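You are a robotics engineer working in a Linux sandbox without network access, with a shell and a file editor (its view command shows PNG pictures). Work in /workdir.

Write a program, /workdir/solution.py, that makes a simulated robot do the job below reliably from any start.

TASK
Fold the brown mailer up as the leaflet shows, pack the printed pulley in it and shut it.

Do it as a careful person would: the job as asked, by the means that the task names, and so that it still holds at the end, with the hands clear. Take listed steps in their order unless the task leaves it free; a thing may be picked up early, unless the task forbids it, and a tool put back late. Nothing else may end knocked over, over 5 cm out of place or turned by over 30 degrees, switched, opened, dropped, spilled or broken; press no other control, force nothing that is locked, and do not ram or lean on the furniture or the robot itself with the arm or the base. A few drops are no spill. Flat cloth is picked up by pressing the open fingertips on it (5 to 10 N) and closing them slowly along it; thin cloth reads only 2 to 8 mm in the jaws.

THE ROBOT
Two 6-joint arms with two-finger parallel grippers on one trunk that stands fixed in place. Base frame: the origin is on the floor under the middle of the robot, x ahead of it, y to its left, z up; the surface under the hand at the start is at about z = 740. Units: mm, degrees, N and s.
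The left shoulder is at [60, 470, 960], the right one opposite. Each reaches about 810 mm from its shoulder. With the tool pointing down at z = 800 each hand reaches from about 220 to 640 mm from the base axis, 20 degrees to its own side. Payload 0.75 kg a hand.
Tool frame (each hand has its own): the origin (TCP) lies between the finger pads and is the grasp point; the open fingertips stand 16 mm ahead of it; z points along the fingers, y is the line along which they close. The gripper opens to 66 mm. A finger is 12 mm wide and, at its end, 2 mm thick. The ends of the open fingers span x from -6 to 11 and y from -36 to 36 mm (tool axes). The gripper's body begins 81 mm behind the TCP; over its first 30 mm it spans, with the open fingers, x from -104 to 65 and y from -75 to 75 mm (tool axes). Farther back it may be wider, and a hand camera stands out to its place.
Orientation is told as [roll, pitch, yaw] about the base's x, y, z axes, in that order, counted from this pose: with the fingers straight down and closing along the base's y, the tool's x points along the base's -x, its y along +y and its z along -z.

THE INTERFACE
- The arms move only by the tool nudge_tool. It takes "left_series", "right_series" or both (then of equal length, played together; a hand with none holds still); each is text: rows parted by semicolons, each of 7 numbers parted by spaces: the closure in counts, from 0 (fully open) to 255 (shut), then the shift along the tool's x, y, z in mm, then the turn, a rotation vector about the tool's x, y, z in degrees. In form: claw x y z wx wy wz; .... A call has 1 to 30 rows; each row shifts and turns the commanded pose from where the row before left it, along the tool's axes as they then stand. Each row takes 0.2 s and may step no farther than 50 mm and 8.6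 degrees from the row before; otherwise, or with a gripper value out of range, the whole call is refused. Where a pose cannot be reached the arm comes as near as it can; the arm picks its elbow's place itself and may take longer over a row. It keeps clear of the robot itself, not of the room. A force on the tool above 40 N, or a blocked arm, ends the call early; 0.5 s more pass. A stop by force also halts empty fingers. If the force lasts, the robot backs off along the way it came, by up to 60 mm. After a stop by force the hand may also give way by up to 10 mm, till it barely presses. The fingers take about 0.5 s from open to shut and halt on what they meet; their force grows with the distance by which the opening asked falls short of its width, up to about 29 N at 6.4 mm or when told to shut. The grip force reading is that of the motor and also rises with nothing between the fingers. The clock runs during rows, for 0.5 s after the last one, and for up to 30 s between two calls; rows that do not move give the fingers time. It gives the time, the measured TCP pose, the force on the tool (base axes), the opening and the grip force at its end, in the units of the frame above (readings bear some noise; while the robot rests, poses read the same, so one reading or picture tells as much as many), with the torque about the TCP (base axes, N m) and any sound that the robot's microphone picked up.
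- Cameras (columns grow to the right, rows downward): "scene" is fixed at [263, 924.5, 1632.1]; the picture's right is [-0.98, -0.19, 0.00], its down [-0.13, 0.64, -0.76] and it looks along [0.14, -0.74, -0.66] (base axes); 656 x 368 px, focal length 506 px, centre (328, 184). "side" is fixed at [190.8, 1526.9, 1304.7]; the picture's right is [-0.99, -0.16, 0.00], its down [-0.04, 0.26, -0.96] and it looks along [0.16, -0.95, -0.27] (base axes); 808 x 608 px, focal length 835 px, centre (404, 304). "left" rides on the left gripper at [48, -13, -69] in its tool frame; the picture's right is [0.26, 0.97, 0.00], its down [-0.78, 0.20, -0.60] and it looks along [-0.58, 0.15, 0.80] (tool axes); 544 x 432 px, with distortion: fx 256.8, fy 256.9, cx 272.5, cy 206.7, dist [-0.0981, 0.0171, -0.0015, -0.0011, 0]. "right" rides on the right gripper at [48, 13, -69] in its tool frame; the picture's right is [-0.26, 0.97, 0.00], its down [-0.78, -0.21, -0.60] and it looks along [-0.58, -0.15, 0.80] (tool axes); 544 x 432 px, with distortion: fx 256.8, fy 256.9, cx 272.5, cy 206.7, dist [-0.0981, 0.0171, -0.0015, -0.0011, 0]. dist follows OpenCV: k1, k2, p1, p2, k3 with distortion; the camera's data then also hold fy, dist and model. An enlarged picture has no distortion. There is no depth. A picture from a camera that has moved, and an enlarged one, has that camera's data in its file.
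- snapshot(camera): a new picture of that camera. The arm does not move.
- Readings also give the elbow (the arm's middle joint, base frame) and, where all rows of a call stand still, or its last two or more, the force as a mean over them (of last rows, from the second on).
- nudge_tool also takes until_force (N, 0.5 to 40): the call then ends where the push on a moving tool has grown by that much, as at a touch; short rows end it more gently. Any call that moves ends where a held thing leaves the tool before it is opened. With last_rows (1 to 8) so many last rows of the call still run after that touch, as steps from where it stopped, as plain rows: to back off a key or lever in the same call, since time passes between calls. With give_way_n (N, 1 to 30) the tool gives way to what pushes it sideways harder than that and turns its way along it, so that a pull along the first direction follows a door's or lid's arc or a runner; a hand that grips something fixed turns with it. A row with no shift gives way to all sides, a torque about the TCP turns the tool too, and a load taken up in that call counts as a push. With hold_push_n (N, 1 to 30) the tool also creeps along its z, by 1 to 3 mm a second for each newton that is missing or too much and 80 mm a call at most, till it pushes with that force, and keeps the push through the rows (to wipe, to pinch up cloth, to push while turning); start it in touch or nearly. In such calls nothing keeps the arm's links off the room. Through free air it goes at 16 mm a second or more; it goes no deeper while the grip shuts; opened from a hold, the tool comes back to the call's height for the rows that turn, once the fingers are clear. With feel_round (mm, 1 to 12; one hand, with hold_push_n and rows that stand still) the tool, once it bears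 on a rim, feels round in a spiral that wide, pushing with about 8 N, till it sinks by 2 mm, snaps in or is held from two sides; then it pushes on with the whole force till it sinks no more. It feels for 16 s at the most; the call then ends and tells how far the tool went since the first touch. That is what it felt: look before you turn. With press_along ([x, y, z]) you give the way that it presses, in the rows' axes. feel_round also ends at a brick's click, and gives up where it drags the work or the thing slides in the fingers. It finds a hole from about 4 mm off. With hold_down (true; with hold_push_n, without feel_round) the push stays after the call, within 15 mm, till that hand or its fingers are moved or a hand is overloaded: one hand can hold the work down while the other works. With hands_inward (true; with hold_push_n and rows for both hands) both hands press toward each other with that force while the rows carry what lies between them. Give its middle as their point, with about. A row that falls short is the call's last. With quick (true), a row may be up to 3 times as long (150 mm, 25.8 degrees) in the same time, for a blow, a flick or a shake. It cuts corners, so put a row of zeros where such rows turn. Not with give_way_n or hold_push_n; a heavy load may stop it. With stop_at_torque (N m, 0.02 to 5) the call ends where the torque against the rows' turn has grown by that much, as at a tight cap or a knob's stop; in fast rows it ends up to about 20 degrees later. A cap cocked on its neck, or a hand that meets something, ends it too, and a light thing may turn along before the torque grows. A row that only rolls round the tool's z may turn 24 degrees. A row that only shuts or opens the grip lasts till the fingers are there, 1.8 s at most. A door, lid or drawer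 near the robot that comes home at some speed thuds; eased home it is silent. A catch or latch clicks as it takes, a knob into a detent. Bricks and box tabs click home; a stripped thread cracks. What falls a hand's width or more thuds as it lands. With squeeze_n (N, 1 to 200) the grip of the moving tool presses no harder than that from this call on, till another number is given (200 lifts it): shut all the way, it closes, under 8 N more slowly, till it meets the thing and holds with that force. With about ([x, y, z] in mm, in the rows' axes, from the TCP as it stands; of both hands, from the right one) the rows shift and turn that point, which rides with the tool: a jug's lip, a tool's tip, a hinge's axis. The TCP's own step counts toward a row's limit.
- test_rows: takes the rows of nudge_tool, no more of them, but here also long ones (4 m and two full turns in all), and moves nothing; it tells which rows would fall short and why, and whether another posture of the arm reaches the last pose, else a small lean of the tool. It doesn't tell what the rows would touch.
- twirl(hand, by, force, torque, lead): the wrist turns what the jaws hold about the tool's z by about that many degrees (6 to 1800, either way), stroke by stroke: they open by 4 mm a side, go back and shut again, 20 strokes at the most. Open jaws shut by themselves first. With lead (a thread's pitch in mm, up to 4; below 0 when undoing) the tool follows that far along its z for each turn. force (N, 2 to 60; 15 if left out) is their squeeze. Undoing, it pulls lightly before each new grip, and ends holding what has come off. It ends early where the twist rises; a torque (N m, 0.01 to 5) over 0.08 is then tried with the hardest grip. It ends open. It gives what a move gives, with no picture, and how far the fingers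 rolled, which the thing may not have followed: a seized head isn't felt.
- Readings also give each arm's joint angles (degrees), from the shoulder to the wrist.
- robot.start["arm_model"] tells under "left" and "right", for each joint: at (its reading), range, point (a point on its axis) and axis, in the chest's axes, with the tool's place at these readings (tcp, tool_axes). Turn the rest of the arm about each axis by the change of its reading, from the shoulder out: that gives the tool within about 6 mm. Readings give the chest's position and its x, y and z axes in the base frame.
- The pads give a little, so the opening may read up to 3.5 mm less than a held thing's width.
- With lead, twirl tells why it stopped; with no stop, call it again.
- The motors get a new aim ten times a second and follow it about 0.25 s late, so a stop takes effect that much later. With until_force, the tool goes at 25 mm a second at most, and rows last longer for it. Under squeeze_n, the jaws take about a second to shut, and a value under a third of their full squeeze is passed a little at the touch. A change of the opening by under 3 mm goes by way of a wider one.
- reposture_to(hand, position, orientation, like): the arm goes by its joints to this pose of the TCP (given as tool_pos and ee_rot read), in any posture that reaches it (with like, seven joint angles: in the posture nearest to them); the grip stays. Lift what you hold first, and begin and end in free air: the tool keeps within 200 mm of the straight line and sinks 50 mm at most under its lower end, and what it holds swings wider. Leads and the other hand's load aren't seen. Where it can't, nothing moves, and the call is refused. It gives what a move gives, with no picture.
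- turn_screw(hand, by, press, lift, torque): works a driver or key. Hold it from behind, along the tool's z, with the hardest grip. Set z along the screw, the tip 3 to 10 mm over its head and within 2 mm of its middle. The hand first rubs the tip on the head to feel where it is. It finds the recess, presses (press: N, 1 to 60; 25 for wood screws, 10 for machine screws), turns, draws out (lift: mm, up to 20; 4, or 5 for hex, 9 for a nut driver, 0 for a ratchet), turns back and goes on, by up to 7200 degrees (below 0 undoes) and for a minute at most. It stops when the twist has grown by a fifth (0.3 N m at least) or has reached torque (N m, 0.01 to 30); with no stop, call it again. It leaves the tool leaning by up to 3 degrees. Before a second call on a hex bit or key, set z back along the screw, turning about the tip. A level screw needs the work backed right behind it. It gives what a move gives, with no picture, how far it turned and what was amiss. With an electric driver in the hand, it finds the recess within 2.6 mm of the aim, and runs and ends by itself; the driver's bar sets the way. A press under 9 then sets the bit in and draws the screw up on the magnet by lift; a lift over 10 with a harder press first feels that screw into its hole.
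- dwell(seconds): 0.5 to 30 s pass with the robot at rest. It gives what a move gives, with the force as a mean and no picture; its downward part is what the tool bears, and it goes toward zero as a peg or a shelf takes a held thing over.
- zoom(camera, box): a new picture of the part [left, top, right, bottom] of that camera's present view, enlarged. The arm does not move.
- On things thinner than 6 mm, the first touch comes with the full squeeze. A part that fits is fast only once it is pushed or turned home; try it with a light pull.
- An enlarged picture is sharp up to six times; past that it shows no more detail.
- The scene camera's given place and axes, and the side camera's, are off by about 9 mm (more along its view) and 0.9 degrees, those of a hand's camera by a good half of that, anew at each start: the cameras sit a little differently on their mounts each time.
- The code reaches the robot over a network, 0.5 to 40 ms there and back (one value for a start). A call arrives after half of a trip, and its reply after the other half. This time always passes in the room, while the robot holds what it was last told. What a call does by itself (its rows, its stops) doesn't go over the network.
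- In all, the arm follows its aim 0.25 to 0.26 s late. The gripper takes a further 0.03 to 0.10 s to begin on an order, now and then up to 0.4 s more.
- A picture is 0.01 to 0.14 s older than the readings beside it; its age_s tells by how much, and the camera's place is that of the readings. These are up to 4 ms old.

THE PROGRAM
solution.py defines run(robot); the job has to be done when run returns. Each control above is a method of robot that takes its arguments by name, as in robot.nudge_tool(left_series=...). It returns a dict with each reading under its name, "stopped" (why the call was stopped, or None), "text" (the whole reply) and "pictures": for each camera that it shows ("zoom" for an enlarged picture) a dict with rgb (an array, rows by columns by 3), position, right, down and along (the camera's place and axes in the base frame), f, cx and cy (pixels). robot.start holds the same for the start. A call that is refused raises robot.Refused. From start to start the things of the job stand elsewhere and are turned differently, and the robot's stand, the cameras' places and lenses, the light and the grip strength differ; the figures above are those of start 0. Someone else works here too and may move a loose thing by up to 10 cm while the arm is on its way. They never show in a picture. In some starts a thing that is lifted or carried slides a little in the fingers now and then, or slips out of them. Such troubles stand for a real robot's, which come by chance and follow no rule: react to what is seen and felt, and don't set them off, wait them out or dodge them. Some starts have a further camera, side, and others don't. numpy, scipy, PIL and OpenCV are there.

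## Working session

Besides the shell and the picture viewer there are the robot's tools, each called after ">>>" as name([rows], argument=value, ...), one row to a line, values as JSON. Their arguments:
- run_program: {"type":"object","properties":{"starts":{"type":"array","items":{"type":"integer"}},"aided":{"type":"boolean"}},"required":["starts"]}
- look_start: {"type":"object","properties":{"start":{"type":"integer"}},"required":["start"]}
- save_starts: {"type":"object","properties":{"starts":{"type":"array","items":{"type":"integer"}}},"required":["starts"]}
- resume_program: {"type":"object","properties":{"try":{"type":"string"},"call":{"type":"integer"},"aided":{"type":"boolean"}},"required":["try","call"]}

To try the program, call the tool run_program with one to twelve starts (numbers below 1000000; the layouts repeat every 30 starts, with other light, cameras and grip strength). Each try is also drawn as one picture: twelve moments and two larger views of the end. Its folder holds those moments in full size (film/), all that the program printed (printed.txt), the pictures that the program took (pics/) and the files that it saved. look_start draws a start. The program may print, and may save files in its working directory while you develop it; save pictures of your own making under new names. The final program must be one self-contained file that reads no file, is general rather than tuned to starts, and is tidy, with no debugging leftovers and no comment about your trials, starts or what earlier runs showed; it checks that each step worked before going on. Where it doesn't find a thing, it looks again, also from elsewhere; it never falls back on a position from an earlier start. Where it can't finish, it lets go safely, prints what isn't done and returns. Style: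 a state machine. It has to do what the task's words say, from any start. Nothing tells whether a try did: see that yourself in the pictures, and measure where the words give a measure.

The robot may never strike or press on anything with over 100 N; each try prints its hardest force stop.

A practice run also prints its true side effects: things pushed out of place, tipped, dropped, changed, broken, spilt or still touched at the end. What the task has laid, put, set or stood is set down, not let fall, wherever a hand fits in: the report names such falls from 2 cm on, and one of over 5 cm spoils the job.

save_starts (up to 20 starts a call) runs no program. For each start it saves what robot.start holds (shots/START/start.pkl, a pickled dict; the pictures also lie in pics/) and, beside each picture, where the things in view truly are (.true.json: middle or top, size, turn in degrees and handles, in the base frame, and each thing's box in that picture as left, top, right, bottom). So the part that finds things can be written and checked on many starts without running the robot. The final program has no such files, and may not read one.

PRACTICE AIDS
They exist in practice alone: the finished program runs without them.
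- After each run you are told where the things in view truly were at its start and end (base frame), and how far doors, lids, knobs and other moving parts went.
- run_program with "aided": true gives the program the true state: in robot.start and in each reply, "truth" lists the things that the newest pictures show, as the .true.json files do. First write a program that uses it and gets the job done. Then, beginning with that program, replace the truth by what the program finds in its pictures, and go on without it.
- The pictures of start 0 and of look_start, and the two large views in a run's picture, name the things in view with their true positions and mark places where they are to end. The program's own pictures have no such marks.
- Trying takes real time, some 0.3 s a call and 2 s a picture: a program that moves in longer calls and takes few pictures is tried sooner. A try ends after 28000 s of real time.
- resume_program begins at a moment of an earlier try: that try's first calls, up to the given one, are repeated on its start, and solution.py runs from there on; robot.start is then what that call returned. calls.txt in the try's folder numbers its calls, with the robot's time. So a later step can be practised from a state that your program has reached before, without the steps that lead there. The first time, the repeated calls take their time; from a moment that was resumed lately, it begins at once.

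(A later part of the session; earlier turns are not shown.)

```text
truly, at the end (base frame, mm): brown mailer middle [390.0, -23.0, 742.0], turned -95.0 degrees; printed pulley middle [400.0, -25.0, 755.0], turned 37.0 degrees; brown mailer inside top [394.0, -23.0, 743.0], turned -95.0 degrees; brown mailer left wall top middle [397.0, 62.0, 795.0], turned to 89.6 degrees (shut 90.0, open 0.0); brown mailer right wall top middle [383.0, -108.0, 794.0], turned to 95.0 degrees (shut 90.0, open 0.0); brown mailer left front ear middle [366.0, 65.0, 767.0], turned to 89.5 degrees (shut 90.0, open 0.0); brown mailer right front ear middle [352.0, -105.0, 767.0], turned to 89.5 degrees (shut 90.0, open 0.0); brown mailer left lid wing middle [396.0, 53.0, 773.0], turned to 93.6 degrees (shut 90.0, open 0.0); brown mailer left outer wall middle [397.0, 66.0, 768.0], turned to 89.5 degrees (shut 90.0, open 0.0); brown mailer left inner wall middle [396.0, 58.0, 769.0], turned to 89.6 degrees (shut 90.0, open 0.0); brown mailer right outer wall middle [383.0, -111.0, 768.0], turned to 89.5 degrees (shut 90.0, open 0.0); brown mailer right lid wing middle [384.0, -99.0, 773.0], turned to 92.2 degrees (shut 90.0, open 0.0); brown mailer right inner wall middle [383.0, -104.0, 768.0], turned to 85.3 degrees (shut 90.0, open 0.0); brown mailer left back ear middle [426.0, 60.0, 766.0], turned to 89.5 degrees (shut 90.0, open 0.0); brown mailer right back ear middle [413.0, -110.0, 766.0], turned to 89.5 degrees (shut 90.0, open 0.0); brown mailer lid middle [390.0, -23.0, 792.0], turned to 91.0 degrees (shut 90.0, open 0.0)
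truly, parts that move: brown mailer front wall turns from 90 (shut) to 0 (open) degrees: -0 at the start, -0 to 138 on the way, 88.9 at the end; brown mailer right outer wall turns from 90 (shut) to 0 (open) degrees: -0 at the start, -0.1 to 90.5 on the way, 89.5 at the end; brown mailer right front ear turns from 90 (shut) to 0 (open) degrees: -0 at the start, -6.9 to 148.7 on the way, 89.5 at the end; brown mailer back wall turns from 90 (shut) to 0 (open) degrees: -0 at the start, -0 to 91.5 on the way, 91.4 at the end; brown mailer right wall top turns from 90 (shut) to 0 (open) degrees: 0 at the start, -1.1 to 98.8 on the way, 95 at the end; brown mailer right back ear turns from 90 (shut) to 0 (open) degrees: 0 at the start, -27.3 to 145.3 on the way, 89.5 at the end; brown mailer right inner wall turns from 90 (shut) to 0 (open) degrees: 0 at the start, 0 to 109.9 on the way, 85.3 at the end; brown mailer left outer wall turns from 90 (shut) to 0 (open) degrees: 0 at the start, -1 to 90.5 on the way, 89.5 at the end
The mailer is folded and shut, with the pulley in it.

start 23: the program ran to its end; ended at 1028 s after 492 calls; force stops 1, the hardest at 40 N; side effects: none; picture: runs/088_start23/film.png
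truly, at the start (base frame, mm): brown mailer middle [293.0, -116.0, 741.0], turned -123.0 degrees; printed pulley middle [562.0, -2.0, 756.0], turned -166.0 degrees; brown mailer inside top [297.0, -118.0, 743.0], turned -123.0 degrees; mailer leaflet middle [585.0, -446.0, 873.0], turned -141.0 degrees; brown mailer tuck flap middle [490.0, -244.0, 741.0], turned to -0.0 degrees (shut 90.0, open 0.0); brown mailer right lid wing middle [375.0, -284.0, 741.0], turned to 0.0 degrees (shut 90.0, open 0.0); brown mailer lid middle [427.0, -203.0, 741.0], turned to -0.0 degrees (shut 90.0, open 0.0); brown mailer left inner wall middle [389.0, 30.0, 741.0], turned to 0.0 degrees (shut 90.0, open 0.0); brown mailer left wall top middle [373.0, 5.0, 741.0], turned to 0.0 degrees (shut 90.0, open 0.0); brown mailer left front ear middle [286.0, 18.0, 741.0], turned to -0.0 degrees (shut 90.0, open 0.0); brown mailer left outer wall middle [356.0, -20.0, 741.0], turned to -0.0 degrees (shut 90.0, open 0.0); brown mailer right back ear middle [300.0, -250.0, 741.0], turned to 0.0 degrees (shut 90.0, open 0.0); brown mailer left back ear middle [419.0, -68.0, 741.0], turned to 0.0 degrees (shut 90.0, open 0.0); brown mailer back wall middle [361.0, -160.0, 741.0], turned to -0.0 degrees (shut 90.0, open 0.0); brown mailer front wall middle [226.0, -72.0, 741.0], turned to 0.0 degrees (shut 90.0, open 0.0); brown mailer left lid wing middle [480.0, -123.0, 741.0], turned to 0.0 degrees (shut 90.0, open 0.0)
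truly, at the end (base frame, mm): brown mailer middle [345.0, -36.0, 741.0], turned -101.0 degrees; printed pulley middle [367.0, -22.0, 755.0], turned -125.0 degrees; brown mailer inside top [349.0, -36.0, 743.0], turned -101.0 degrees; brown mailer right wall top middle [329.0, -119.0, 795.0], turned to 87.8 degrees (shut 90.0, open 0.0); brown mailer left wall top middle [362.0, 48.0, 795.0], turned to 83.5 degrees (shut 90.0, open 0.0); brown mailer right lid wing middle [330.0, -111.0, 773.0], turned to 91.0 degrees (shut 90.0, open 0.0); brown mailer right outer wall middle [328.0, -122.0, 768.0], turned to 89.5 degrees (shut 90.0, open 0.0); brown mailer right front ear middle [298.0, -113.0, 767.0], turned to 89.5 degrees (shut 90.0, open 0.0); brown mailer right inner wall middle [329.0, -115.0, 769.0], turned to 91.4 degrees (shut 90.0, open 0.0); brown mailer right back ear middle [358.0, -125.0, 766.0], turned to 89.5 degrees (shut 90.0, open 0.0); brown mailer left front ear middle [332.0, 54.0, 767.0], turned to 89.5 degrees (shut 90.0, open 0.0); brown mailer left outer wall middle [363.0, 51.0, 768.0], turned to 89.5 degrees (shut 90.0, open 0.0); brown mailer left lid wing middle [361.0, 39.0, 773.0], turned to 92.1 degrees (shut 90.0, open 0.0); brown mailer left inner wall middle [362.0, 44.0, 769.0], turned to 95.6 degrees (shut 90.0, open 0.0); brown mailer lid middle [346.0, -36.0, 792.0], turned to 91.0 degrees (shut 90.0, open 0.0); brown mailer left back ear middle [392.0, 42.0, 766.0], turned to 89.5 degrees (shut 90.0, open 0.0)
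truly, parts that move: brown mailer tuck flap turns from 90 (shut) to 0 (open) degrees: -0 at the start, -20.5 to 123.7 on the way, 88.5 at the end; brown mailer right lid wing turns from 90 (shut) to 0 (open) degrees: 0 at the start, -10.1 to 153.2 on the way, 91 at the end; brown mailer lid turns from 90 (shut) to 0 (open) degrees: -0 at the start, -0.1 to 91.1 on the way, 91 at the end; brown mailer left inner wall turns from 90 (shut) to 0 (open) degrees: 0 at the start, 0 to 108.9 on the way, 95.6 at the end; brown mailer left wall top turns from 90 (shut) to 0 (open) degrees: 0 at the start, -0.7 to 89.5 on the way, 83.5 at the end; brown mailer left front ear turns from 90 (shut) to 0 (open) degrees: -0 at the start, -9.5 to 144.2 on the way, 89.5 at the end; brown mailer left outer wall turns from 90 (shut) to 0 (open) degrees: -0 at the start, -0.7 to 90.5 on the way, 89.5 at the end; brown mailer right back ear turns from 90 (shut) to 0 (open) degrees: 0 at the start, -27.1 to 143.3 on the way, 89.5 at the end
Trouble: stopped in row 4 (right hand): the force on the tool passed its limit at 40 N (the readings are from after the stop); the commanded pose is now the measured one
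The mailer is folded and shut, with the pulley in it.

start 24: the program ran to its end; ended at 1023 s after 484 calls; force stops 0; side effects: po tray was pushed out of place; picture: runs/088_start24/film.png
truly, at the start (base frame, mm): brown mailer middle [330.0, -137.0, 741.0], turned -133.0 degrees; printed pulley middle [589.0, -88.0, 756.0], turned -164.0 degrees; brown mailer inside top [333.0, -139.0, 743.0], turned -133.0 degrees; brown mailer right lid wing middle [382.0, -317.0, 741.0], turned to 0.0 degrees (shut 90.0, open 0.0); brown mailer tuck flap middle [502.0, -297.0, 741.0], turned to -0.0 degrees (shut 90.0, open 0.0); brown mailer lid middle [447.0, -245.0, 741.0], turned to -0.0 degrees (shut 90.0, open 0.0); mailer leaflet middle [619.0, -458.0, 873.0], turned -142.0 degrees; brown mailer right back ear middle [314.0, -270.0, 741.0], turned to 0.0 degrees (shut 90.0, open 0.0); brown mailer back wall middle [389.0, -192.0, 741.0], turned to -0.0 degrees (shut 90.0, open 0.0); brown mailer left lid wing middle [513.0, -176.0, 741.0], turned to 0.0 degrees (shut 90.0, open 0.0); brown mailer right outer wall middle [252.0, -221.0, 741.0], turned to -0.0 degrees (shut 90.0, open 0.0); brown mailer right wall top middle [232.0, -243.0, 741.0], turned to 0.0 degrees (shut 90.0, open 0.0); brown mailer left front ear middle [346.0, -3.0, 741.0], turned to -0.0 degrees (shut 90.0, open 0.0); brown mailer right inner wall middle [212.0, -264.0, 741.0], turned to 0.0 degrees (shut 90.0, open 0.0); brown mailer front wall middle [272.0, -82.0, 741.0], turned to 0.0 degrees (shut 90.0, open 0.0); brown mailer left outer wall middle [409.0, -53.0, 741.0], turned to -0.0 degrees (shut 90.0, open 0.0)
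truly, at the end (base frame, mm): brown mailer middle [357.0, -18.0, 741.0], turned -95.0 degrees; printed pulley middle [363.0, -18.0, 755.0], turned -176.0 degrees; brown mailer inside top [361.0, -18.0, 743.0], turned -95.0 degrees; brown mailer left wall top middle [365.0, 67.0, 795.0], turned to 87.4 degrees (shut 90.0, open 0.0); brown mailer right wall top middle [350.0, -103.0, 794.0], turned to 91.0 degrees (shut 90.0, open 0.0); brown mailer left front ear middle [334.0, 70.0, 767.0], turned to 89.5 degrees (shut 90.0, open 0.0); brown mailer right front ear middle [319.0, -100.0, 767.0], turned to 89.5 degrees (shut 90.0, open 0.0); brown mailer left lid wing middle [364.0, 58.0, 773.0], turned to 93.4 degrees (shut 90.0, open 0.0); brown mailer left outer wall middle [365.0, 70.0, 768.0], turned to 89.5 degrees (shut 90.0, open 0.0); brown mailer right lid wing middle [351.0, -94.0, 773.0], turned to 91.4 degrees (shut 90.0, open 0.0); brown mailer right outer wall middle [349.0, -106.0, 768.0], turned to 89.5 degrees (shut 90.0, open 0.0); brown mailer left inner wall middle [365.0, 63.0, 769.0], turned to 91.8 degrees (shut 90.0, open 0.0); brown mailer right inner wall middle [350.0, -99.0, 768.0], turned to 88.2 degrees (shut 90.0, open 0.0); brown mailer left back ear middle [395.0, 64.0, 766.0], turned to 89.5 degrees (shut 90.0, open 0.0); brown mailer right back ear middle [379.0, -105.0, 766.0], turned to 89.5 degrees (shut 90.0, open 0.0); brown mailer lid middle [358.0, -18.0, 792.0], turned to 91.0 degrees (shut 90.0, open 0.0)
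truly, parts that move: brown mailer right lid wing turns from 90 (shut) to 0 (open) degrees: 0 at the start, -10 to 153.7 on the way, 91.4 at the end; brown mailer tuck flap turns from 90 (shut) to 0 (open) degrees: -0 at the start, -15.9 to 124.8 on the way, 88.5 at the end; brown mailer lid turns from 90 (shut) to 0 (open) degrees: -0 at the start, -0 to 91.1 on the way, 91 at the end; brown mailer right back ear turns from 90 (shut) to 0 (open) degrees: 0 at the start, -25.2 to 143.2 on the way, 89.5 at the end; brown mailer back wall turns from 90 (shut) to 0 (open) degrees: -0 at the start, -0 to 91.5 on the way, 91.4 at the end; brown mailer left lid wing turns from 90 (shut) to 0 (open) degrees: 0 at the start, 0 to 156.7 on the way, 93.4 at the end; brown mailer right outer wall turns from 90 (shut) to 0 (open) degrees: -0 at the start, -0.1 to 90.5 on the way, 89.5 at the end; brown mailer right wall top turns from 90 (shut) to 0 (open) degrees: 0 at the start, -1.1 to 97.8 on the way, 91 at the end
Trouble: the pulley is not where it was
The mailer is folded and shut, with the pulley in it.

start 25: the program ran to its end; ended at 942 s after 464 calls; force stops 0; side effects: none; picture: runs/088_start25/film.png
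truly, at the start (base frame, mm): brown mailer middle [388.0, -71.0, 741.0], turned -100.0 degrees; printed pulley middle [549.0, 281.0, 756.0], turned 96.0 degrees; brown mailer inside top [392.0, -71.0, 743.0], turned -100.0 degrees; brown mailer right front ear middle [292.0, -164.0, 741.0], turned to -0.0 degrees (shut 90.0, open 0.0); brown mailer right outer wall middle [369.0, -184.0, 741.0], turned to -0.0 degrees (shut 90.0, open 0.0); brown mailer right wall top middle [364.0, -213.0, 741.0], turned to 0.0 degrees (shut 90.0, open 0.0); brown mailer front wall middle [309.0, -57.0, 741.0], turned to 0.0 degrees (shut 90.0, open 0.0); brown mailer right inner wall middle [359.0, -242.0, 741.0], turned to 0.0 degrees (shut 90.0, open 0.0); brown mailer left front ear middle [329.0, 50.0, 741.0], turned to -0.0 degrees (shut 90.0, open 0.0); brown mailer left inner wall middle [418.0, 101.0, 741.0], turned to 0.0 degrees (shut 90.0, open 0.0); brown mailer left wall top middle [413.0, 72.0, 741.0], turned to 0.0 degrees (shut 90.0, open 0.0); brown mailer right back ear middle [448.0, -191.0, 741.0], turned to 0.0 degrees (shut 90.0, open 0.0); brown mailer left outer wall middle [408.0, 43.0, 741.0], turned to -0.0 degrees (shut 90.0, open 0.0); brown mailer back wall middle [468.0, -84.0, 741.0], turned to -0.0 degrees (shut 90.0, open 0.0); brown mailer right lid wing middle [530.0, -193.0, 741.0], turned to 0.0 degrees (shut 90.0, open 0.0); brown mailer left back ear middle [485.0, 23.0, 741.0], turned to 0.0 degrees (shut 90.0, open 0.0)
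truly, at the end (base frame, mm): brown mailer middle [373.0, -15.0, 742.0], turned -93.0 degrees; printed pulley middle [384.0, -16.0, 755.0], turned 22.0 degrees; brown mailer inside top [377.0, -15.0, 743.0], turned -93.0 degrees; brown mailer left wall top middle [377.0, 70.0, 795.0], turned to 87.2 degrees (shut 90.0, open 0.0); brown mailer right wall top middle [369.0, -100.0, 794.0], turned to 95.0 degrees (shut 90.0, open 0.0); brown mailer left front ear middle [346.0, 72.0, 767.0], turned to 89.5 degrees (shut 90.0, open 0.0); brown mailer left lid wing middle [376.0, 61.0, 773.0], turned to 93.0 degrees (shut 90.0, open 0.0); brown mailer left outer wall middle [377.0, 74.0, 768.0], turned to 89.5 degrees (shut 90.0, open 0.0); brown mailer left inner wall middle [376.0, 66.0, 769.0], turned to 92.0 degrees (shut 90.0, open 0.0); brown mailer right front ear middle [338.0, -98.0, 767.0], turned to 89.5 degrees (shut 90.0, open 0.0); brown mailer right lid wing middle [369.0, -91.0, 773.0], turned to 91.9 degrees (shut 90.0, open 0.0); brown mailer right outer wall middle [368.0, -103.0, 768.0], turned to 89.5 degrees (shut 90.0, open 0.0); brown mailer right inner wall middle [369.0, -97.0, 768.0], turned to 85.3 degrees (shut 90.0, open 0.0); brown mailer left back ear middle [406.0, 69.0, 766.0], turned to 89.5 degrees (shut 90.0, open 0.0); brown mailer right back ear middle [398.0, -101.0, 766.0], turned to 89.5 degrees (shut 90.0, open 0.0); brown mailer lid middle [373.0, -15.0, 792.0], turned to 91.0 degrees (shut 90.0, open 0.0)
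truly, parts that move: brown mailer right front ear turns from 90 (shut) to 0 (open) degrees: -0 at the start, -22.2 to 146.8 on the way, 89.5 at the end; brown mailer right outer wall turns from 90 (shut) to 0 (open) degrees: -0 at the start, -0.1 to 90.5 on the way, 89.5 at the end; brown mailer right wall top turns from 90 (shut) to 0 (open) degrees: 0 at the start, -1 to 98.6 on the way, 95 at the end; brown mailer front wall turns from 90 (shut) to 0 (open) degrees: 0 at the start, 0 to 144.2 on the way, 89 at the end; brown mailer right inner wall turns from 90 (shut) to 0 (open) degrees: 0 at the start, 0 to 109.9 on the way, 85.3 at the end; brown mailer left front ear turns from 90 (shut) to 0 (open) degrees: -0 at the start, -23.2 to 147.6 on the way, 89.5 at the end; brown mailer left inner wall turns from 90 (shut) to 0 (open) degrees: 0 at the start, 0 to 109.1 on the way, 92 at the end; brown mailer left wall top turns from 90 (shut) to 0 (open) degrees: 0 at the start, -0.9 to 94.2 on the way, 87.2 at the end
The mailer is folded and shut, with the pulley in it.

start 26: the program ran to its end; ended at 1033 s after 486 calls; force stops 1, the hardest at 40 N; side effects: none; picture: runs/088_start26/film.png
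truly, at the start (base frame, mm): brown mailer middle [322.0, 39.0, 741.0], turned -93.0 degrees; printed pulley middle [530.0, 319.0, 756.0], turned 142.0 degrees; brown mailer inside top [326.0, 38.0, 743.0], turned -93.0 degrees; brown mailer right outer wall middle [316.0, -76.0, 741.0], turned to -0.0 degrees (shut 90.0, open 0.0); brown mailer right front ear middle [237.0, -65.0, 741.0], turned to -0.0 degrees (shut 90.0, open 0.0); brown mailer front wall middle [242.0, 43.0, 741.0], turned to 0.0 degrees (shut 90.0, open 0.0); brown mailer right wall top middle [314.0, -106.0, 741.0], turned to 0.0 degrees (shut 90.0, open 0.0); brown mailer right back ear middle [395.0, -74.0, 741.0], turned to 0.0 degrees (shut 90.0, open 0.0); brown mailer right inner wall middle [313.0, -135.0, 741.0], turned to 0.0 degrees (shut 90.0, open 0.0); brown mailer back wall middle [403.0, 34.0, 741.0], turned to -0.0 degrees (shut 90.0, open 0.0); brown mailer left front ear middle [249.0, 151.0, 741.0], turned to -0.0 degrees (shut 90.0, open 0.0); brown mailer left outer wall middle [329.0, 153.0, 741.0], turned to -0.0 degrees (shut 90.0, open 0.0); order tray middle [530.0, 319.0, 745.0], turned 142.0 degrees; brown mailer right lid wing middle [477.0, -67.0, 741.0], turned to 0.0 degrees (shut 90.0, open 0.0); brown mailer left back ear middle [408.0, 142.0, 741.0], turned to 0.0 degrees (shut 90.0, open 0.0); brown mailer lid middle [482.0, 30.0, 741.0], turned to -0.0 degrees (shut 90.0, open 0.0)
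truly, at the end (base frame, mm): brown mailer middle [367.0, -20.0, 741.0], turned -91.0 degrees; printed pulley middle [373.0, -22.0, 755.0], turned 54.0 degrees; brown mailer inside top [371.0, -20.0, 743.0], turned -91.0 degrees; brown mailer left wall top middle [368.0, 66.0, 795.0], turned to 87.2 degrees (shut 90.0, open 0.0); brown mailer right wall top middle [366.0, -105.0, 794.0], turned to 92.7 degrees (shut 90.0, open 0.0); brown mailer right front ear middle [335.0, -104.0, 767.0], turned to 89.5 degrees (shut 90.0, open 0.0); brown mailer left front ear middle [337.0, 66.0, 767.0], turned to 89.5 degrees (shut 90.0, open 0.0); brown mailer right lid wing middle [366.0, -96.0, 773.0], turned to 90.6 degrees (shut 90.0, open 0.0); brown mailer left outer wall middle [368.0, 69.0, 768.0], turned to 89.5 degrees (shut 90.0, open 0.0); brown mailer right outer wall middle [366.0, -108.0, 768.0], turned to 89.5 degrees (shut 90.0, open 0.0); brown mailer left lid wing middle [368.0, 56.0, 773.0], turned to 92.9 degrees (shut 90.0, open 0.0); brown mailer left inner wall middle [368.0, 62.0, 769.0], turned to 92.0 degrees (shut 90.0, open 0.0); brown mailer right inner wall middle [366.0, -101.0, 768.0], turned to 86.5 degrees (shut 90.0, open 0.0); brown mailer left back ear middle [398.0, 65.0, 766.0], turned to 89.5 degrees (shut 90.0, open 0.0); brown mailer right back ear middle [396.0, -105.0, 766.0], turned to 89.5 degrees (shut 90.0, open 0.0); brown mailer lid middle [367.0, -20.0, 792.0], turned to 91.0 degrees (shut 90.0, open 0.0)
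truly, parts that move: brown mailer right outer wall turns from 90 (shut) to 0 (open) degrees: -0 at the start, -0.1 to 90.5 on the way, 89.5 at the end; brown mailer right front ear turns from 90 (shut) to 0 (open) degrees: -0 at the start, -24.4 to 149.1 on the way, 89.5 at the end; brown mailer front wall turns from 90 (shut) to 0 (open) degrees: 0 at the start, 0 to 145 on the way, 88.9 at the end; brown mailer right wall top turns from 90 (shut) to 0 (open) degrees: 0 at the start, -0.9 to 98 on the way, 92.7 at the end; brown mailer right back ear turns from 90 (shut) to 0 (open) degrees: 0 at the start, -23.3 to 141.5 on the way, 89.5 at the end; brown mailer right inner wall turns from 90 (shut) to 0 (open) degrees: 0 at the start, 0 to 110.9 on the way, 86.5 at the end; brown mailer back wall turns from 90 (shut) to 0 (open) degrees: -0 at the start, -0 to 91.5 on the way, 91.4 at the end; brown mailer left front ear turns from 90 (shut) to 0 (open) degrees: -0 at the start, -25.2 to 148.7 on the way, 89.5 at the end
The mailer is folded and shut, with the pulley in it.

start 27: the program ran to its end; ended at 981 s after 486 calls; force stops 0; side effects: none; picture: runs/088_start27/film.png
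truly, at the start (base frame, mm): brown mailer middle [309.0, -34.0, 741.0], turned -74.0 degrees; printed pulley middle [479.0, 302.0, 756.0], turned -27.0 degrees; brown mailer inside top [313.0, -32.0, 743.0], turned -74.0 degrees; brown mailer left inner wall middle [261.0, 134.0, 741.0], turned to 0.0 degrees (shut 90.0, open 0.0); brown mailer left back ear middle [355.0, 93.0, 741.0], turned to 0.0 degrees (shut 90.0, open 0.0); brown mailer left wall top middle [269.0, 106.0, 741.0], turned to 0.0 degrees (shut 90.0, open 0.0); order tray middle [479.0, 302.0, 745.0], turned -27.0 degrees; brown mailer left lid wing middle [437.0, 103.0, 741.0], turned to 0.0 degrees (shut 90.0, open 0.0); brown mailer left outer wall middle [278.0, 77.0, 741.0], turned to -0.0 degrees (shut 90.0, open 0.0); brown mailer front wall middle [232.0, -56.0, 741.0], turned to 0.0 degrees (shut 90.0, open 0.0); brown mailer left front ear middle [203.0, 49.0, 741.0], turned to -0.0 degrees (shut 90.0, open 0.0); brown mailer back wall middle [387.0, -11.0, 741.0], turned to -0.0 degrees (shut 90.0, open 0.0); brown mailer right front ear middle [263.0, -160.0, 741.0], turned to -0.0 degrees (shut 90.0, open 0.0); brown mailer lid middle [463.0, 11.0, 741.0], turned to -0.0 degrees (shut 90.0, open 0.0); brown mailer right outer wall middle [341.0, -144.0, 741.0], turned to -0.0 degrees (shut 90.0, open 0.0); brown mailer right wall top middle [350.0, -173.0, 741.0], turned to 0.0 degrees (shut 90.0, open 0.0)
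truly, at the end (base frame, mm): brown mailer middle [372.0, -19.0, 741.0], turned -90.0 degrees; printed pulley middle [381.0, -20.0, 755.0], turned -107.0 degrees; brown mailer inside top [376.0, -19.0, 743.0], turned -90.0 degrees; brown mailer left wall top middle [372.0, 66.0, 795.0], turned to 87.1 degrees (shut 90.0, open 0.0); brown mailer right wall top middle [372.0, -104.0, 794.0], turned to 92.8 degrees (shut 90.0, open 0.0); brown mailer right front ear middle [341.0, -104.0, 767.0], turned to 89.5 degrees (shut 90.0, open 0.0); brown mailer left front ear middle [341.0, 66.0, 767.0], turned to 89.5 degrees (shut 90.0, open 0.0); brown mailer left outer wall middle [372.0, 70.0, 768.0], turned to 89.5 degrees (shut 90.0, open 0.0); brown mailer right lid wing middle [372.0, -95.0, 773.0], turned to 91.4 degrees (shut 90.0, open 0.0); brown mailer left lid wing middle [372.0, 57.0, 773.0], turned to 93.4 degrees (shut 90.0, open 0.0); brown mailer right outer wall middle [372.0, -107.0, 768.0], turned to 89.5 degrees (shut 90.0, open 0.0); brown mailer left inner wall middle [372.0, 62.0, 769.0], turned to 92.1 degrees (shut 90.0, open 0.0); brown mailer right inner wall middle [372.0, -100.0, 768.0], turned to 86.4 degrees (shut 90.0, open 0.0); brown mailer left back ear middle [402.0, 66.0, 766.0], turned to 89.5 degrees (shut 90.0, open 0.0); brown mailer right back ear middle [402.0, -104.0, 766.0], turned to 89.5 degrees (shut 90.0, open 0.0); brown mailer lid middle [372.0, -19.0, 792.0], turned to 91.0 degrees (shut 90.0, open 0.0)
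truly, parts that move: brown mailer left inner wall turns from 90 (shut) to 0 (open) degrees: 0 at the start, 0 to 109.9 on the way, 92.1 at the end; brown mailer left back ear turns from 90 (shut) to 0 (open) degrees: 0 at the start, -31.5 to 146.2 on the way, 89.5 at the end; brown mailer left wall top turns from 90 (shut) to 0 (open) degrees: 0 at the start, -1 to 97.6 on the way, 87.1 at the end; brown mailer left lid wing turns from 90 (shut) to 0 (open) degrees: 0 at the start, 0 to 156.6 on the way, 93.4 at the end; brown mailer left outer wall turns from 90 (shut) to 0 (open) degrees: -0 at the start, -1.2 to 90.5 on the way, 89.5 at the end; brown mailer front wall turns from 90 (shut) to 0 (open) degrees: 0 at the start, 0 to 142.5 on the way, 89 at the end; brown mailer left front ear turns from 90 (shut) to 0 (open) degrees: -0 at the start, -19.4 to 145 on the way, 89.5 at the end; brown mailer back wall turns from 90 (shut) to 0 (open) degrees: -0 at the start, -0 to 91.5 on the way, 91.4 at the end
The mailer is folded and shut, with the pulley in it.

start 28: the program ran to its end; ended at 996 s after 496 calls; force stops 0; side effects: none; picture: runs/088_start28/film.png
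truly, at the start (base frame, mm): brown mailer middle [377.0, -27.0, 741.0], turned -106.0 degrees; printed pulley middle [546.0, 304.0, 756.0], turned 151.0 degrees; brown mailer inside top [381.0, -28.0, 743.0], turned -106.0 degrees; brown mailer right front ear middle [271.0, -109.0, 741.0], turned to -0.0 degrees (shut 90.0, open 0.0); brown mailer front wall middle [300.0, -5.0, 741.0], turned to 0.0 degrees (shut 90.0, open 0.0); brown mailer right outer wall middle [345.0, -138.0, 741.0], turned to -0.0 degrees (shut 90.0, open 0.0); brown mailer right wall top middle [336.0, -166.0, 741.0], turned to 0.0 degrees (shut 90.0, open 0.0); brown mailer right inner wall middle [328.0, -194.0, 741.0], turned to 0.0 degrees (shut 90.0, open 0.0); brown mailer right back ear middle [423.0, -153.0, 741.0], turned to 0.0 degrees (shut 90.0, open 0.0); brown mailer back wall middle [455.0, -50.0, 741.0], turned to -0.0 degrees (shut 90.0, open 0.0); brown mailer left front ear middle [332.0, 99.0, 741.0], turned to -0.0 degrees (shut 90.0, open 0.0); brown mailer left outer wall middle [409.0, 83.0, 741.0], turned to -0.0 degrees (shut 90.0, open 0.0); brown mailer left wall top middle [418.0, 112.0, 741.0], turned to 0.0 degrees (shut 90.0, open 0.0); brown mailer right lid wing middle [504.0, -165.0, 741.0], turned to 0.0 degrees (shut 90.0, open 0.0); brown mailer left back ear middle [484.0, 55.0, 741.0], turned to 0.0 degrees (shut 90.0, open 0.0); brown mailer lid middle [530.0, -72.0, 741.0], turned to -0.0 degrees (shut 90.0, open 0.0)
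truly, at the end (base frame, mm): brown mailer middle [374.0, -18.0, 741.0], turned -95.0 degrees; printed pulley middle [381.0, -18.0, 755.0], turned 63.0 degrees; brown mailer inside top [378.0, -18.0, 743.0], turned -95.0 degrees; brown mailer left wall top middle [381.0, 67.0, 795.0], turned to 87.3 degrees (shut 90.0, open 0.0); brown mailer right wall top middle [366.0, -103.0, 794.0], turned to 93.7 degrees (shut 90.0, open 0.0); brown mailer left front ear middle [351.0, 70.0, 767.0], turned to 89.5 degrees (shut 90.0, open 0.0); brown mailer right front ear middle [335.0, -100.0, 767.0], turned to 89.5 degrees (shut 90.0, open 0.0); brown mailer left lid wing middle [381.0, 58.0, 773.0], turned to 93.4 degrees (shut 90.0, open 0.0); brown mailer left outer wall middle [382.0, 70.0, 768.0], turned to 89.5 degrees (shut 90.0, open 0.0); brown mailer right lid wing middle [367.0, -94.0, 773.0], turned to 91.2 degrees (shut 90.0, open 0.0); brown mailer right outer wall middle [366.0, -106.0, 768.0], turned to 89.5 degrees (shut 90.0, open 0.0); brown mailer left inner wall middle [381.0, 63.0, 769.0], turned to 91.9 degrees (shut 90.0, open 0.0); brown mailer right inner wall middle [367.0, -99.0, 768.0], turned to 85.5 degrees (shut 90.0, open 0.0); brown mailer left back ear middle [411.0, 64.0, 766.0], turned to 89.5 degrees (shut 90.0, open 0.0); brown mailer right back ear middle [396.0, -105.0, 766.0], turned to 89.5 degrees (shut 90.0, open 0.0); brown mailer lid middle [374.0, -18.0, 792.0], turned to 91.0 degrees (shut 90.0, open 0.0)
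truly, parts that move: brown mailer right front ear turns from 90 (shut) to 0 (open) degrees: -0 at the start, -8.1 to 146.8 on the way, 89.5 at the end; brown mailer front wall turns from 90 (shut) to 0 (open) degrees: 0 at the start, 0 to 138.6 on the way, 89 at the end; brown mailer right outer wall turns from 90 (shut) to 0 (open) degrees: -0 at the start, -0.1 to 90.5 on the way, 89.5 at the end; brown mailer right wall top turns from 90 (shut) to 0 (open) degrees: 0 at the start, -1.1 to 98.3 on the way, 93.7 at the end; brown mailer right inner wall turns from 90 (shut) to 0 (open) degrees: 0 at the start, 0 to 109.5 on the way, 85.5 at the end; brown mailer right back ear turns from 90 (shut) to 0 (open) degrees: 0 at the start, -32 to 143 on the way, 89.5 at the end; brown mailer back wall turns from 90 (shut) to 0 (open) degrees: -0 at the start, -0.1 to 91.5 on the way, 91.4 at the end; brown mailer left front ear turns from 90 (shut) to 0 (open) degrees: -0 at the start, -9.8 to 148.1 on the way, 89.5 at the end
The mailer is folded and shut, with the pulley in it.

start 29: the program ran to its end; ended at 994 s after 484 calls; force stops 0; side effects: none; picture: runs/088_start29/film.png
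truly, at the start (base frame, mm): brown mailer middle [389.0, -64.0, 741.0], turned -166.0 degrees; printed pulley middle [644.0, 92.0, 756.0], turned -124.0 degrees; brown mailer inside top [390.0, -67.0, 743.0], turned -166.0 degrees; brown mailer right lid wing middle [335.0, -243.0, 741.0], turned to 0.0 degrees (shut 90.0, open 0.0); brown mailer lid middle [428.0, -218.0, 741.0], turned to -0.0 degrees (shut 90.0, open 0.0); brown mailer right back ear middle [303.0, -167.0, 741.0], turned to 0.0 degrees (shut 90.0, open 0.0); brown mailer back wall middle [409.0, -142.0, 741.0], turned to -0.0 degrees (shut 90.0, open 0.0); brown mailer tuck flap middle [446.0, -291.0, 741.0], turned to -0.0 degrees (shut 90.0, open 0.0); brown mailer right outer wall middle [278.0, -91.0, 741.0], turned to -0.0 degrees (shut 90.0, open 0.0); brown mailer right wall top middle [249.0, -98.0, 741.0], turned to 0.0 degrees (shut 90.0, open 0.0); brown mailer left lid wing middle [521.0, -196.0, 741.0], turned to 0.0 degrees (shut 90.0, open 0.0); brown mailer left back ear middle [514.0, -114.0, 741.0], turned to 0.0 degrees (shut 90.0, open 0.0); brown mailer right inner wall middle [220.0, -106.0, 741.0], turned to 0.0 degrees (shut 90.0, open 0.0); brown mailer right front ear middle [265.0, -13.0, 741.0], turned to -0.0 degrees (shut 90.0, open 0.0); brown mailer left outer wall middle [501.0, -36.0, 741.0], turned to -0.0 degrees (shut 90.0, open 0.0); brown mailer front wall middle [370.0, 14.0, 741.0], turned to 0.0 degrees (shut 90.0, open 0.0)
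truly, at the end (base frame, mm): brown mailer middle [361.0, -23.0, 742.0], turned -93.0 degrees; printed pulley middle [361.0, -23.0, 755.0], turned -95.0 degrees; brown mailer inside top [365.0, -23.0, 743.0], turned -93.0 degrees; brown mailer left wall top middle [365.0, 62.0, 795.0], turned to 87.4 degrees (shut 90.0, open 0.0); brown mailer right wall top middle [356.0, -108.0, 794.0], turned to 95.1 degrees (shut 90.0, open 0.0); brown mailer right front ear middle [326.0, -106.0, 767.0], turned to 89.5 degrees (shut 90.0, open 0.0); brown mailer left front ear middle [334.0, 64.0, 767.0], turned to 89.5 degrees (shut 90.0, open 0.0); brown mailer left outer wall middle [365.0, 66.0, 768.0], turned to 89.5 degrees (shut 90.0, open 0.0); brown mailer left lid wing middle [365.0, 53.0, 773.0], turned to 92.7 degrees (shut 90.0, open 0.0); brown mailer right lid wing middle [357.0, -99.0, 773.0], turned to 91.4 degrees (shut 90.0, open 0.0); brown mailer right outer wall middle [356.0, -111.0, 768.0], turned to 89.5 degrees (shut 90.0, open 0.0); brown mailer left inner wall middle [365.0, 59.0, 769.0], turned to 91.8 degrees (shut 90.0, open 0.0); brown mailer right inner wall middle [357.0, -104.0, 768.0], turned to 84.7 degrees (shut 90.0, open 0.0); brown mailer left back ear middle [395.0, 61.0, 766.0], turned to 89.5 degrees (shut 90.0, open 0.0); brown mailer right back ear middle [386.0, -109.0, 766.0], turned to 89.5 degrees (shut 90.0, open 0.0); brown mailer lid middle [361.0, -23.0, 792.0], turned to 91.0 degrees (shut 90.0, open 0.0)
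truly, parts that move: brown mailer right lid wing turns from 90 (shut) to 0 (open) degrees: 0 at the start, -8.9 to 153.3 on the way, 91.4 at the end; brown mailer lid turns from 90 (shut) to 0 (open) degrees: -0 at the start, -1.3 to 91.1 on the way, 91 at the end; brown mailer right back ear turns from 90 (shut) to 0 (open) degrees: 0 at the start, -27.8 to 142.3 on the way, 89.5 at the end; brown mailer back wall turns from 90 (shut) to 0 (open) degrees: -0 at the start, -0 to 91.5 on the way, 91.4 at the end; brown mailer tuck flap turns from 90 (shut) to 0 (open) degrees: -0 at the start, -15.5 to 127.2 on the way, 88.5 at the end; brown mailer right outer wall turns from 90 (shut) to 0 (open) degrees: -0 at the start, -0.1 to 90.5 on the way, 89.5 at the end; brown mailer right wall top turns from 90 (shut) to 0 (open) degrees: 0 at the start, -1.1 to 98 on the way, 95.1 at the end; brown mailer left lid wing turns from 90 (shut) to 0 (open) degrees: 0 at the start, 0 to 155.6 on the way, 92.7 at the end
The mailer is folded and shut, with the pulley in it.
```

View /workdir/runs/088_start24/film.png

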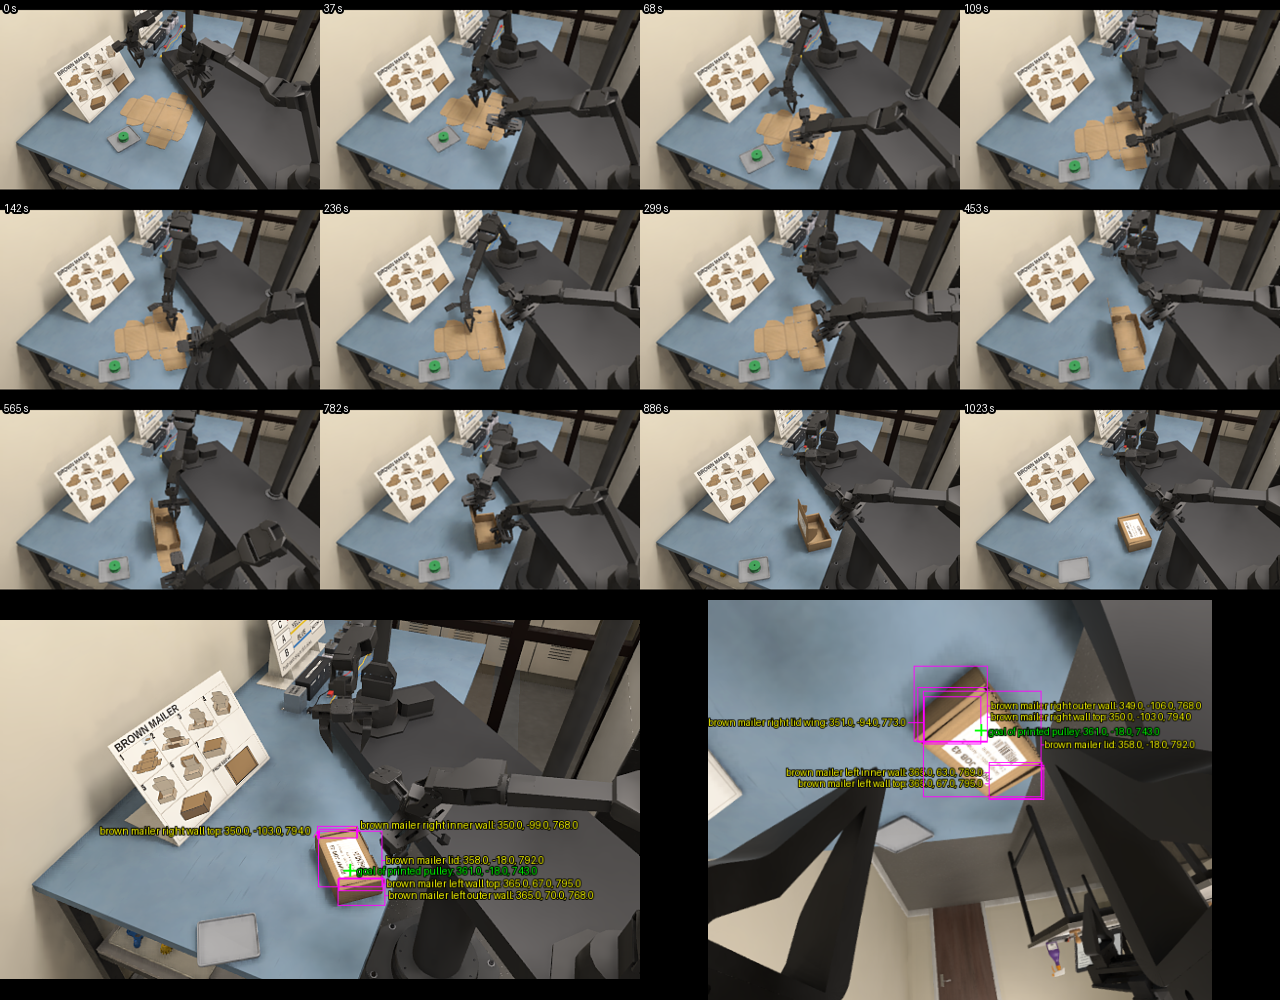

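```bash
cd /workdir; cp solution.py dev/old/v63/solution_088.py; ls runs/088_start24; ls runs/088_start24/pics | wc -l; ls runs/088_start24/pics | grep scene.png | tr '\n' ' '; cat runs/088_start24/printed.txt; cat dev/p6_run.py
```

```text
calls.txt
film
film.png
pics
printed.txt
solution.py
140
000_scene.png 005_scene.png 455_scene.png Trouble: the pulley is not where it was
The mailer is folded and shut, with the pulley in it.


# ---------------------------------------------------------------- the state machine

# Hand poses for learning the arms' errors: ahead, aside and above the blank (mm); lean, pitch, yaw.
CALIBRATION_POSES = ((0, 110, 180, 15, 0, 0), (60, 100, 110, 35, 15, 50), (-20, 110, 80, 10, -10, 90),
                     (0, 70, 60, 45, 0, 70), (60, 100, 50, 25, 15, 0), (-10, 120, 60, 15, 10, -50),
                     (40, 100, 70, 20, 0, 170))
TRIES_PER_STEP, TROUBLES_IN_ALL = 6, 25


class Job(Hands):
    """Each state is a method that returns the next one; run goes from state to state."""

    def __init__(self, robot):
        super().__init__(Body(robot))
        self.robot = robot
        self.fixed = [camera for camera in ("scene", "side") if camera in robot.start["pictures"]]
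        self.places = self.pulley = self.step = None
        self.views, self.groups, self.doubts = [], [], []
        self.tries, self.done = Counter(), set()

    def run(self, state):
        troubles = 0
        while state:
            try:
                state = state()
            except (Trouble, ValueError, self.robot.Refused) as trouble:
                print("Trouble:", trouble)
                troubles += 1
                state = None if state == self.give_up else self.recover if troubles < TROUBLES_IN_ALL else self.give_up

    # ---- seeing

    def snap(self, camera):
        """A new view; that of a hand camera has the place where the camera really is."""
        view = View(self.robot.snapshot(camera=camera)["pictures"][camera])
        if camera in HANDS:
            arm = self.arms[camera]
            if arm.mount_share < 0.85 and self.box is None:
                nominal = arm.read_rot.T @ (view.pos - arm.read_tcp), arm.read_rot.T @ view.rot
                mount, share = fit_mount(nominal, view, arm.opening); note('mount', share)
                if share >= arm.mount_share:
                    arm.mount, arm.mount_share = mount, share
            view.hand, view.q = camera, arm.q.copy()
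            view.pos, view.rot = arm.camera_pose(arm.q)
        keep(self, camera, view)
        return view

    def calibration_poses(self):
        middle = vec(np.clip(self.box.place[0], 330, 380), np.clip(self.box.place[1], -70, 40), TABLE_Z)
        return [{h: Pose(middle + vec(u, s * v, z),
                         turn([-s * lean, 0, 0]) @ turn([0, -pitch, 0]) @ turn([0, 0, -s * yaw]) @ TOOL_DOWN, 66)
                 for h, s in SIDE.items()} for u, v, z, lean, pitch, yaw in CALIBRATION_POSES]

    def look_poses(self, u=0, v=0):
        box = Mailer(min(self.places, key=lambda place: abs(place[1] - self.box.place[1])))
        return {h: Pose(box.at(u - 55, v + s * 165, HIGH), box.tool(-2, s * 15, (-0.4, s * 0.9)), 66)
                for h, s in SIDE.items()}

    def calibrate(self, poses):
        """Learns the errors of the arms' readings from how the hand cameras see the flat blank."""
        place, sightings = self.box.place.copy(), []
        groups, known = self.groups + [(place, sightings)], {h: self.arms[h].errors for h in HANDS}
        for goals in poses:
            self.travel(goals, 0)
            for view in map(self.snap, HANDS):
                self.views.append(view)
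                match = match_outline(view, place) if self.groups or len(sightings) > 3 else None
                match = match or match_outline(view, find_blank(view, place[2] + np.arange(-12, 13, 3))[0])
                if match:
                    sightings.append((view, match))
            misfit = fit_arm_errors(self.arms, groups) if sightings else np.inf; note('cal', place.round(1).tolist(), round(misfit, 2))
            if misfit > 1.3:
                break
        if misfit > 1.3 or len(sightings) < 1.4 * len(poses):
            for hand in HANDS:
                self.arms[hand].learn(known[hand])
            raise Trouble("the views of the mailer do not agree")
        self.box = Mailer(place)

    def search_pulley(self):
        """Looks for the pulley with the fixed cameras, then with the hands from several places."""
        for x, y in ((0, 0), (430, 270), (330, 300), (440, 130), (280, 150)):
            if x:
                self.travel(self.overview_poses(x, 0, y))
            for camera in HANDS if x else self.fixed:
                seen = find_pulley(self.snap(camera))
                if seen is not None:
                    return seen
        raise Trouble("the pulley is not to be seen")

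    @staticmethod
    def overview_poses(x, y, apart):
        return {h: Pose(vec(x, y + s * apart, TABLE_Z + 260), turn([-s * 12, 0, 0]) @ TOOL_DOWN, 66)
                for h, s in SIDE.items()}

    # ---- steps that need the cameras or leave no mark on the mailer

    def learn_work_place(self):
        self.calibrate([self.calibration_poses()[3], self.look_poses()])
        self.done.add("learnt")

    def straighten_walls(self, hand):
        self.right_walls(hand)
        self.done.add("straight")

    def fetch_pulley(self):
        """Closes in on the pulley, looking again on the way, and packs it."""
        pulley, self.pulley = self.pulley, None
        if pulley is None:
            pulley = self.search_pulley()
        hand = "left" if self.box.local(pulley)[1] > -30 else "right"
        for distance in (120, 50, 50, 50):
            self.travel({hand: self.before_pulley(hand, pulley, distance)}, 0)
            seen = find_pulley(self.snap(hand)); note('pulley', seen)
            if seen is None:
                break
            moved, pulley = np.linalg.norm(seen - pulley), seen
            if distance == 50 and moved < 6:
                return self.pack(hand, pulley)
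        raise Trouble("the pulley is not where it was")

    def is_lifted(self, hand, wall):
        """Whether this ear was felt to come up, or is seen to leave room for a finger under it."""
        ear = hand + " " + wall + " ear"
        end = self.box.at(76 * PANELS[wall][2][0], 136 * SIDE[hand], 0, ear)
        return ear == self.lifted or end[2] > TABLE_Z + 13

    def is_rolled(self, hand):
        """Whether this side wall is seen to stand rolled in; if its tabs did not click, after a second try."""
        outer, top, inner = (self.box.angles[hand + part] for part in (" outer", " top", " inner"))
        if hand in self.latched:
            return outer > 80 and top + inner > 140
        return outer > 85 and top + inner > 165 and self.tries["roll the %s side" % hand] > 1

    def locked_creases(self):
        """The creases that the rolled side walls keep at right angles."""
        return [h + part for h in filter(self.is_rolled, HANDS)
                for part in (" front ear", " back ear", " outer", " top", " inner")]

    def steps_left(self):
        """The steps that are not done yet, in order: name, the creases they fold, method, arguments."""
        a, done = self.box.angles, self.done
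        closer = closer_hand(self.places[0])
        rolled = {h: self.is_rolled(h) for h in HANDS}
        winged = {h: a[h + " wing"] > 84 or self.tries["shut the lid"] > 0 and a["lid"] > 15 for h in HANDS}
        work = self.places[1] if winged[closer] else self.places[0]
        lead, off = leading_hand(work), self.box.way_to(work)
        leeway = 9 + 2 * self.tries["move the mailer within reach"] if a["front"] < 8 else 36
        pressed = "lid" in self.latched or self.tries["shut the lid"] > 1
        shut = a["lid"] + a["back"] > 173 and a["flap"] > 75 and pressed
        steps = [
            (off < leeway or shut, "move the mailer within reach", [], self.move_mailer, work),
            ("learnt" in done, "look the mailer over", [], self.learn_work_place),
            (a["front"] > 13 or self.is_lifted(lead, "front"), "lift a front ear", [lead + " front ear"],
             self.lift_ear, lead, "front"),
            (a["front"] > 13, "raise the front wall", ["front", lead + " front ear"], self.raise_front, lead),
            (a["front"] > 70, "fold the front wall", ["front"], self.fold_front, lead),
            (a["back"] >= 25 or self.is_lifted(lead, "back"), "lift a back ear", [lead + " back ear"],
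             self.lift_ear, lead, "back"),
            (a["back"] > 70, "fold the back wall", ["back", "lid", "floor", lead + " back ear"],
             self.fold_back, closer, lead)]
        for h in HANDS[::-1]:
            ears = [h + " back ear", h + " front ear"]
            steps += [(min(map(a.get, ears)) > EAR_IN or rolled[h], "fold the %s ears" % h, ears, self.fold_ears, h)]
        steps += [("straight" in done or any(rolled.values()), "straighten the walls", [], self.straighten_walls, lead)]
        steps += [(rolled[h], "roll the %s side" % h, [h + " outer", h + " top", h + " inner"],
                   self.fold_side, h) for h in HANDS]
        steps += [(winged[h], "fold the %s wing" % h, [h + " wing"], self.fold_wing, h)
                  for h in (closer, OTHER[closer])]
        steps += [("packed" in done, "pack the pulley", [], self.fetch_pulley),
                  (a["flap"] > 40, "fold the flap", ["flap"], self.fold_flap, lead),
                  (shut, "shut the lid", ["lid", "flap"], self.tuck_in, lead)]
        return [step for finished, *step in steps if not finished]

    # ---- states

    def begin(self):
        """Brings both hands high over the table."""
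        for hand in HANDS:
            self.body.reposture(hand, vec(330, SIDE[hand] * 230, 980), TOOL_DOWN)
        return self.look if self.places else self.survey

    def survey(self):
        """Finds the flat blank."""
        for x, y in ((330, -20), (400, -120), (400, 80)):
            self.travel(self.overview_poses(x, y, 130))
            self.views = [self.snap(camera) for camera in self.fixed + list(HANDS)]
            place, score = max((find_blank(view, range(-180, 180, 6)) for view in self.views), key=lambda f: f[1])
            if score > 0.55:
                self.box = Mailer(place)
                return self.plan
        raise Trouble("the flat mailer is not to be seen")

    def plan(self):
        """Learns the arms' errors and picks the place on the table to work at."""
        self.calibrate(self.calibration_poses())
        close = [view for view in self.views if view.hand]
        for view in close:
            view.pos, view.rot = self.arms[view.hand].camera_pose(view.q)
        self.pulley = next((p for p in map(find_pulley, close + self.views) if p is not None), None)
        if self.pulley is None:
            self.pulley = self.search_pulley()
        room = room_on_table(close, self.box.place); dump('room', room)
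        first = first_work_place(room, self.pulley)
        self.places = [first, last_work_place(room, first)]; note('work', self.places, self.pulley)
        return self.choose

    def choose(self):
        """Picks the first step that is not done, or ends the job."""
        left = self.steps_left()
        if not left:
            print("The mailer is folded and shut, with the pulley in it.")
            return None
        name, self.doubts, *self.step = left[0]
        self.tries[name] += 1; note('STEP', name)
        return self.act if self.tries[name] <= TRIES_PER_STEP else self.give_up

    def act(self):
        method, *arguments = self.step
        method(*arguments)
        return self.look

    def look(self):
        """Sees where the mailer lies now, how it is folded and whether the pulley is in it."""
        views = []
        for u, v in ((0, 0), (-25, 50), (-25, -50)):
            self.travel(self.look_poses(u, v))
            views = views[-2:] + [self.snap(hand) for hand in HANDS]
            box, share = find_mailer(views, self.box, self.doubts, self.locked_creases()); looked(self, box, share)
            as_expected = all(abs(box.angles[name] - self.box.angles[name]) < 20 for name in self.doubts)
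            if share > 0.8 and (as_expected or len(views) > 2):
                break
        else:
            raise Trouble("the mailer is not to be seen")
        self.box = box
        self.box = box.folded({"floor": 0, **dict.fromkeys(self.locked_creases(), 90)})
        if box.angles["lid"] < 25:
            places = [box.local(p) for p in map(find_pulley, views) if p is not None]
            packed = any(abs(u) < 40 and abs(v) < 70 for u, v, _ in places)
            self.done = self.done | {"packed"} if packed else self.done - {"packed"}
        cp()
        return self.choose

    def recover(self):
        self.let_go()
        return self.begin

    def give_up(self):
        print("Not done:", ", ".join(step[0] for step in self.steps_left()) if self.places else "all of the job")
        self.let_go()


def run(robot):
    job = Job(robot)
    job.run(job.begin)
```

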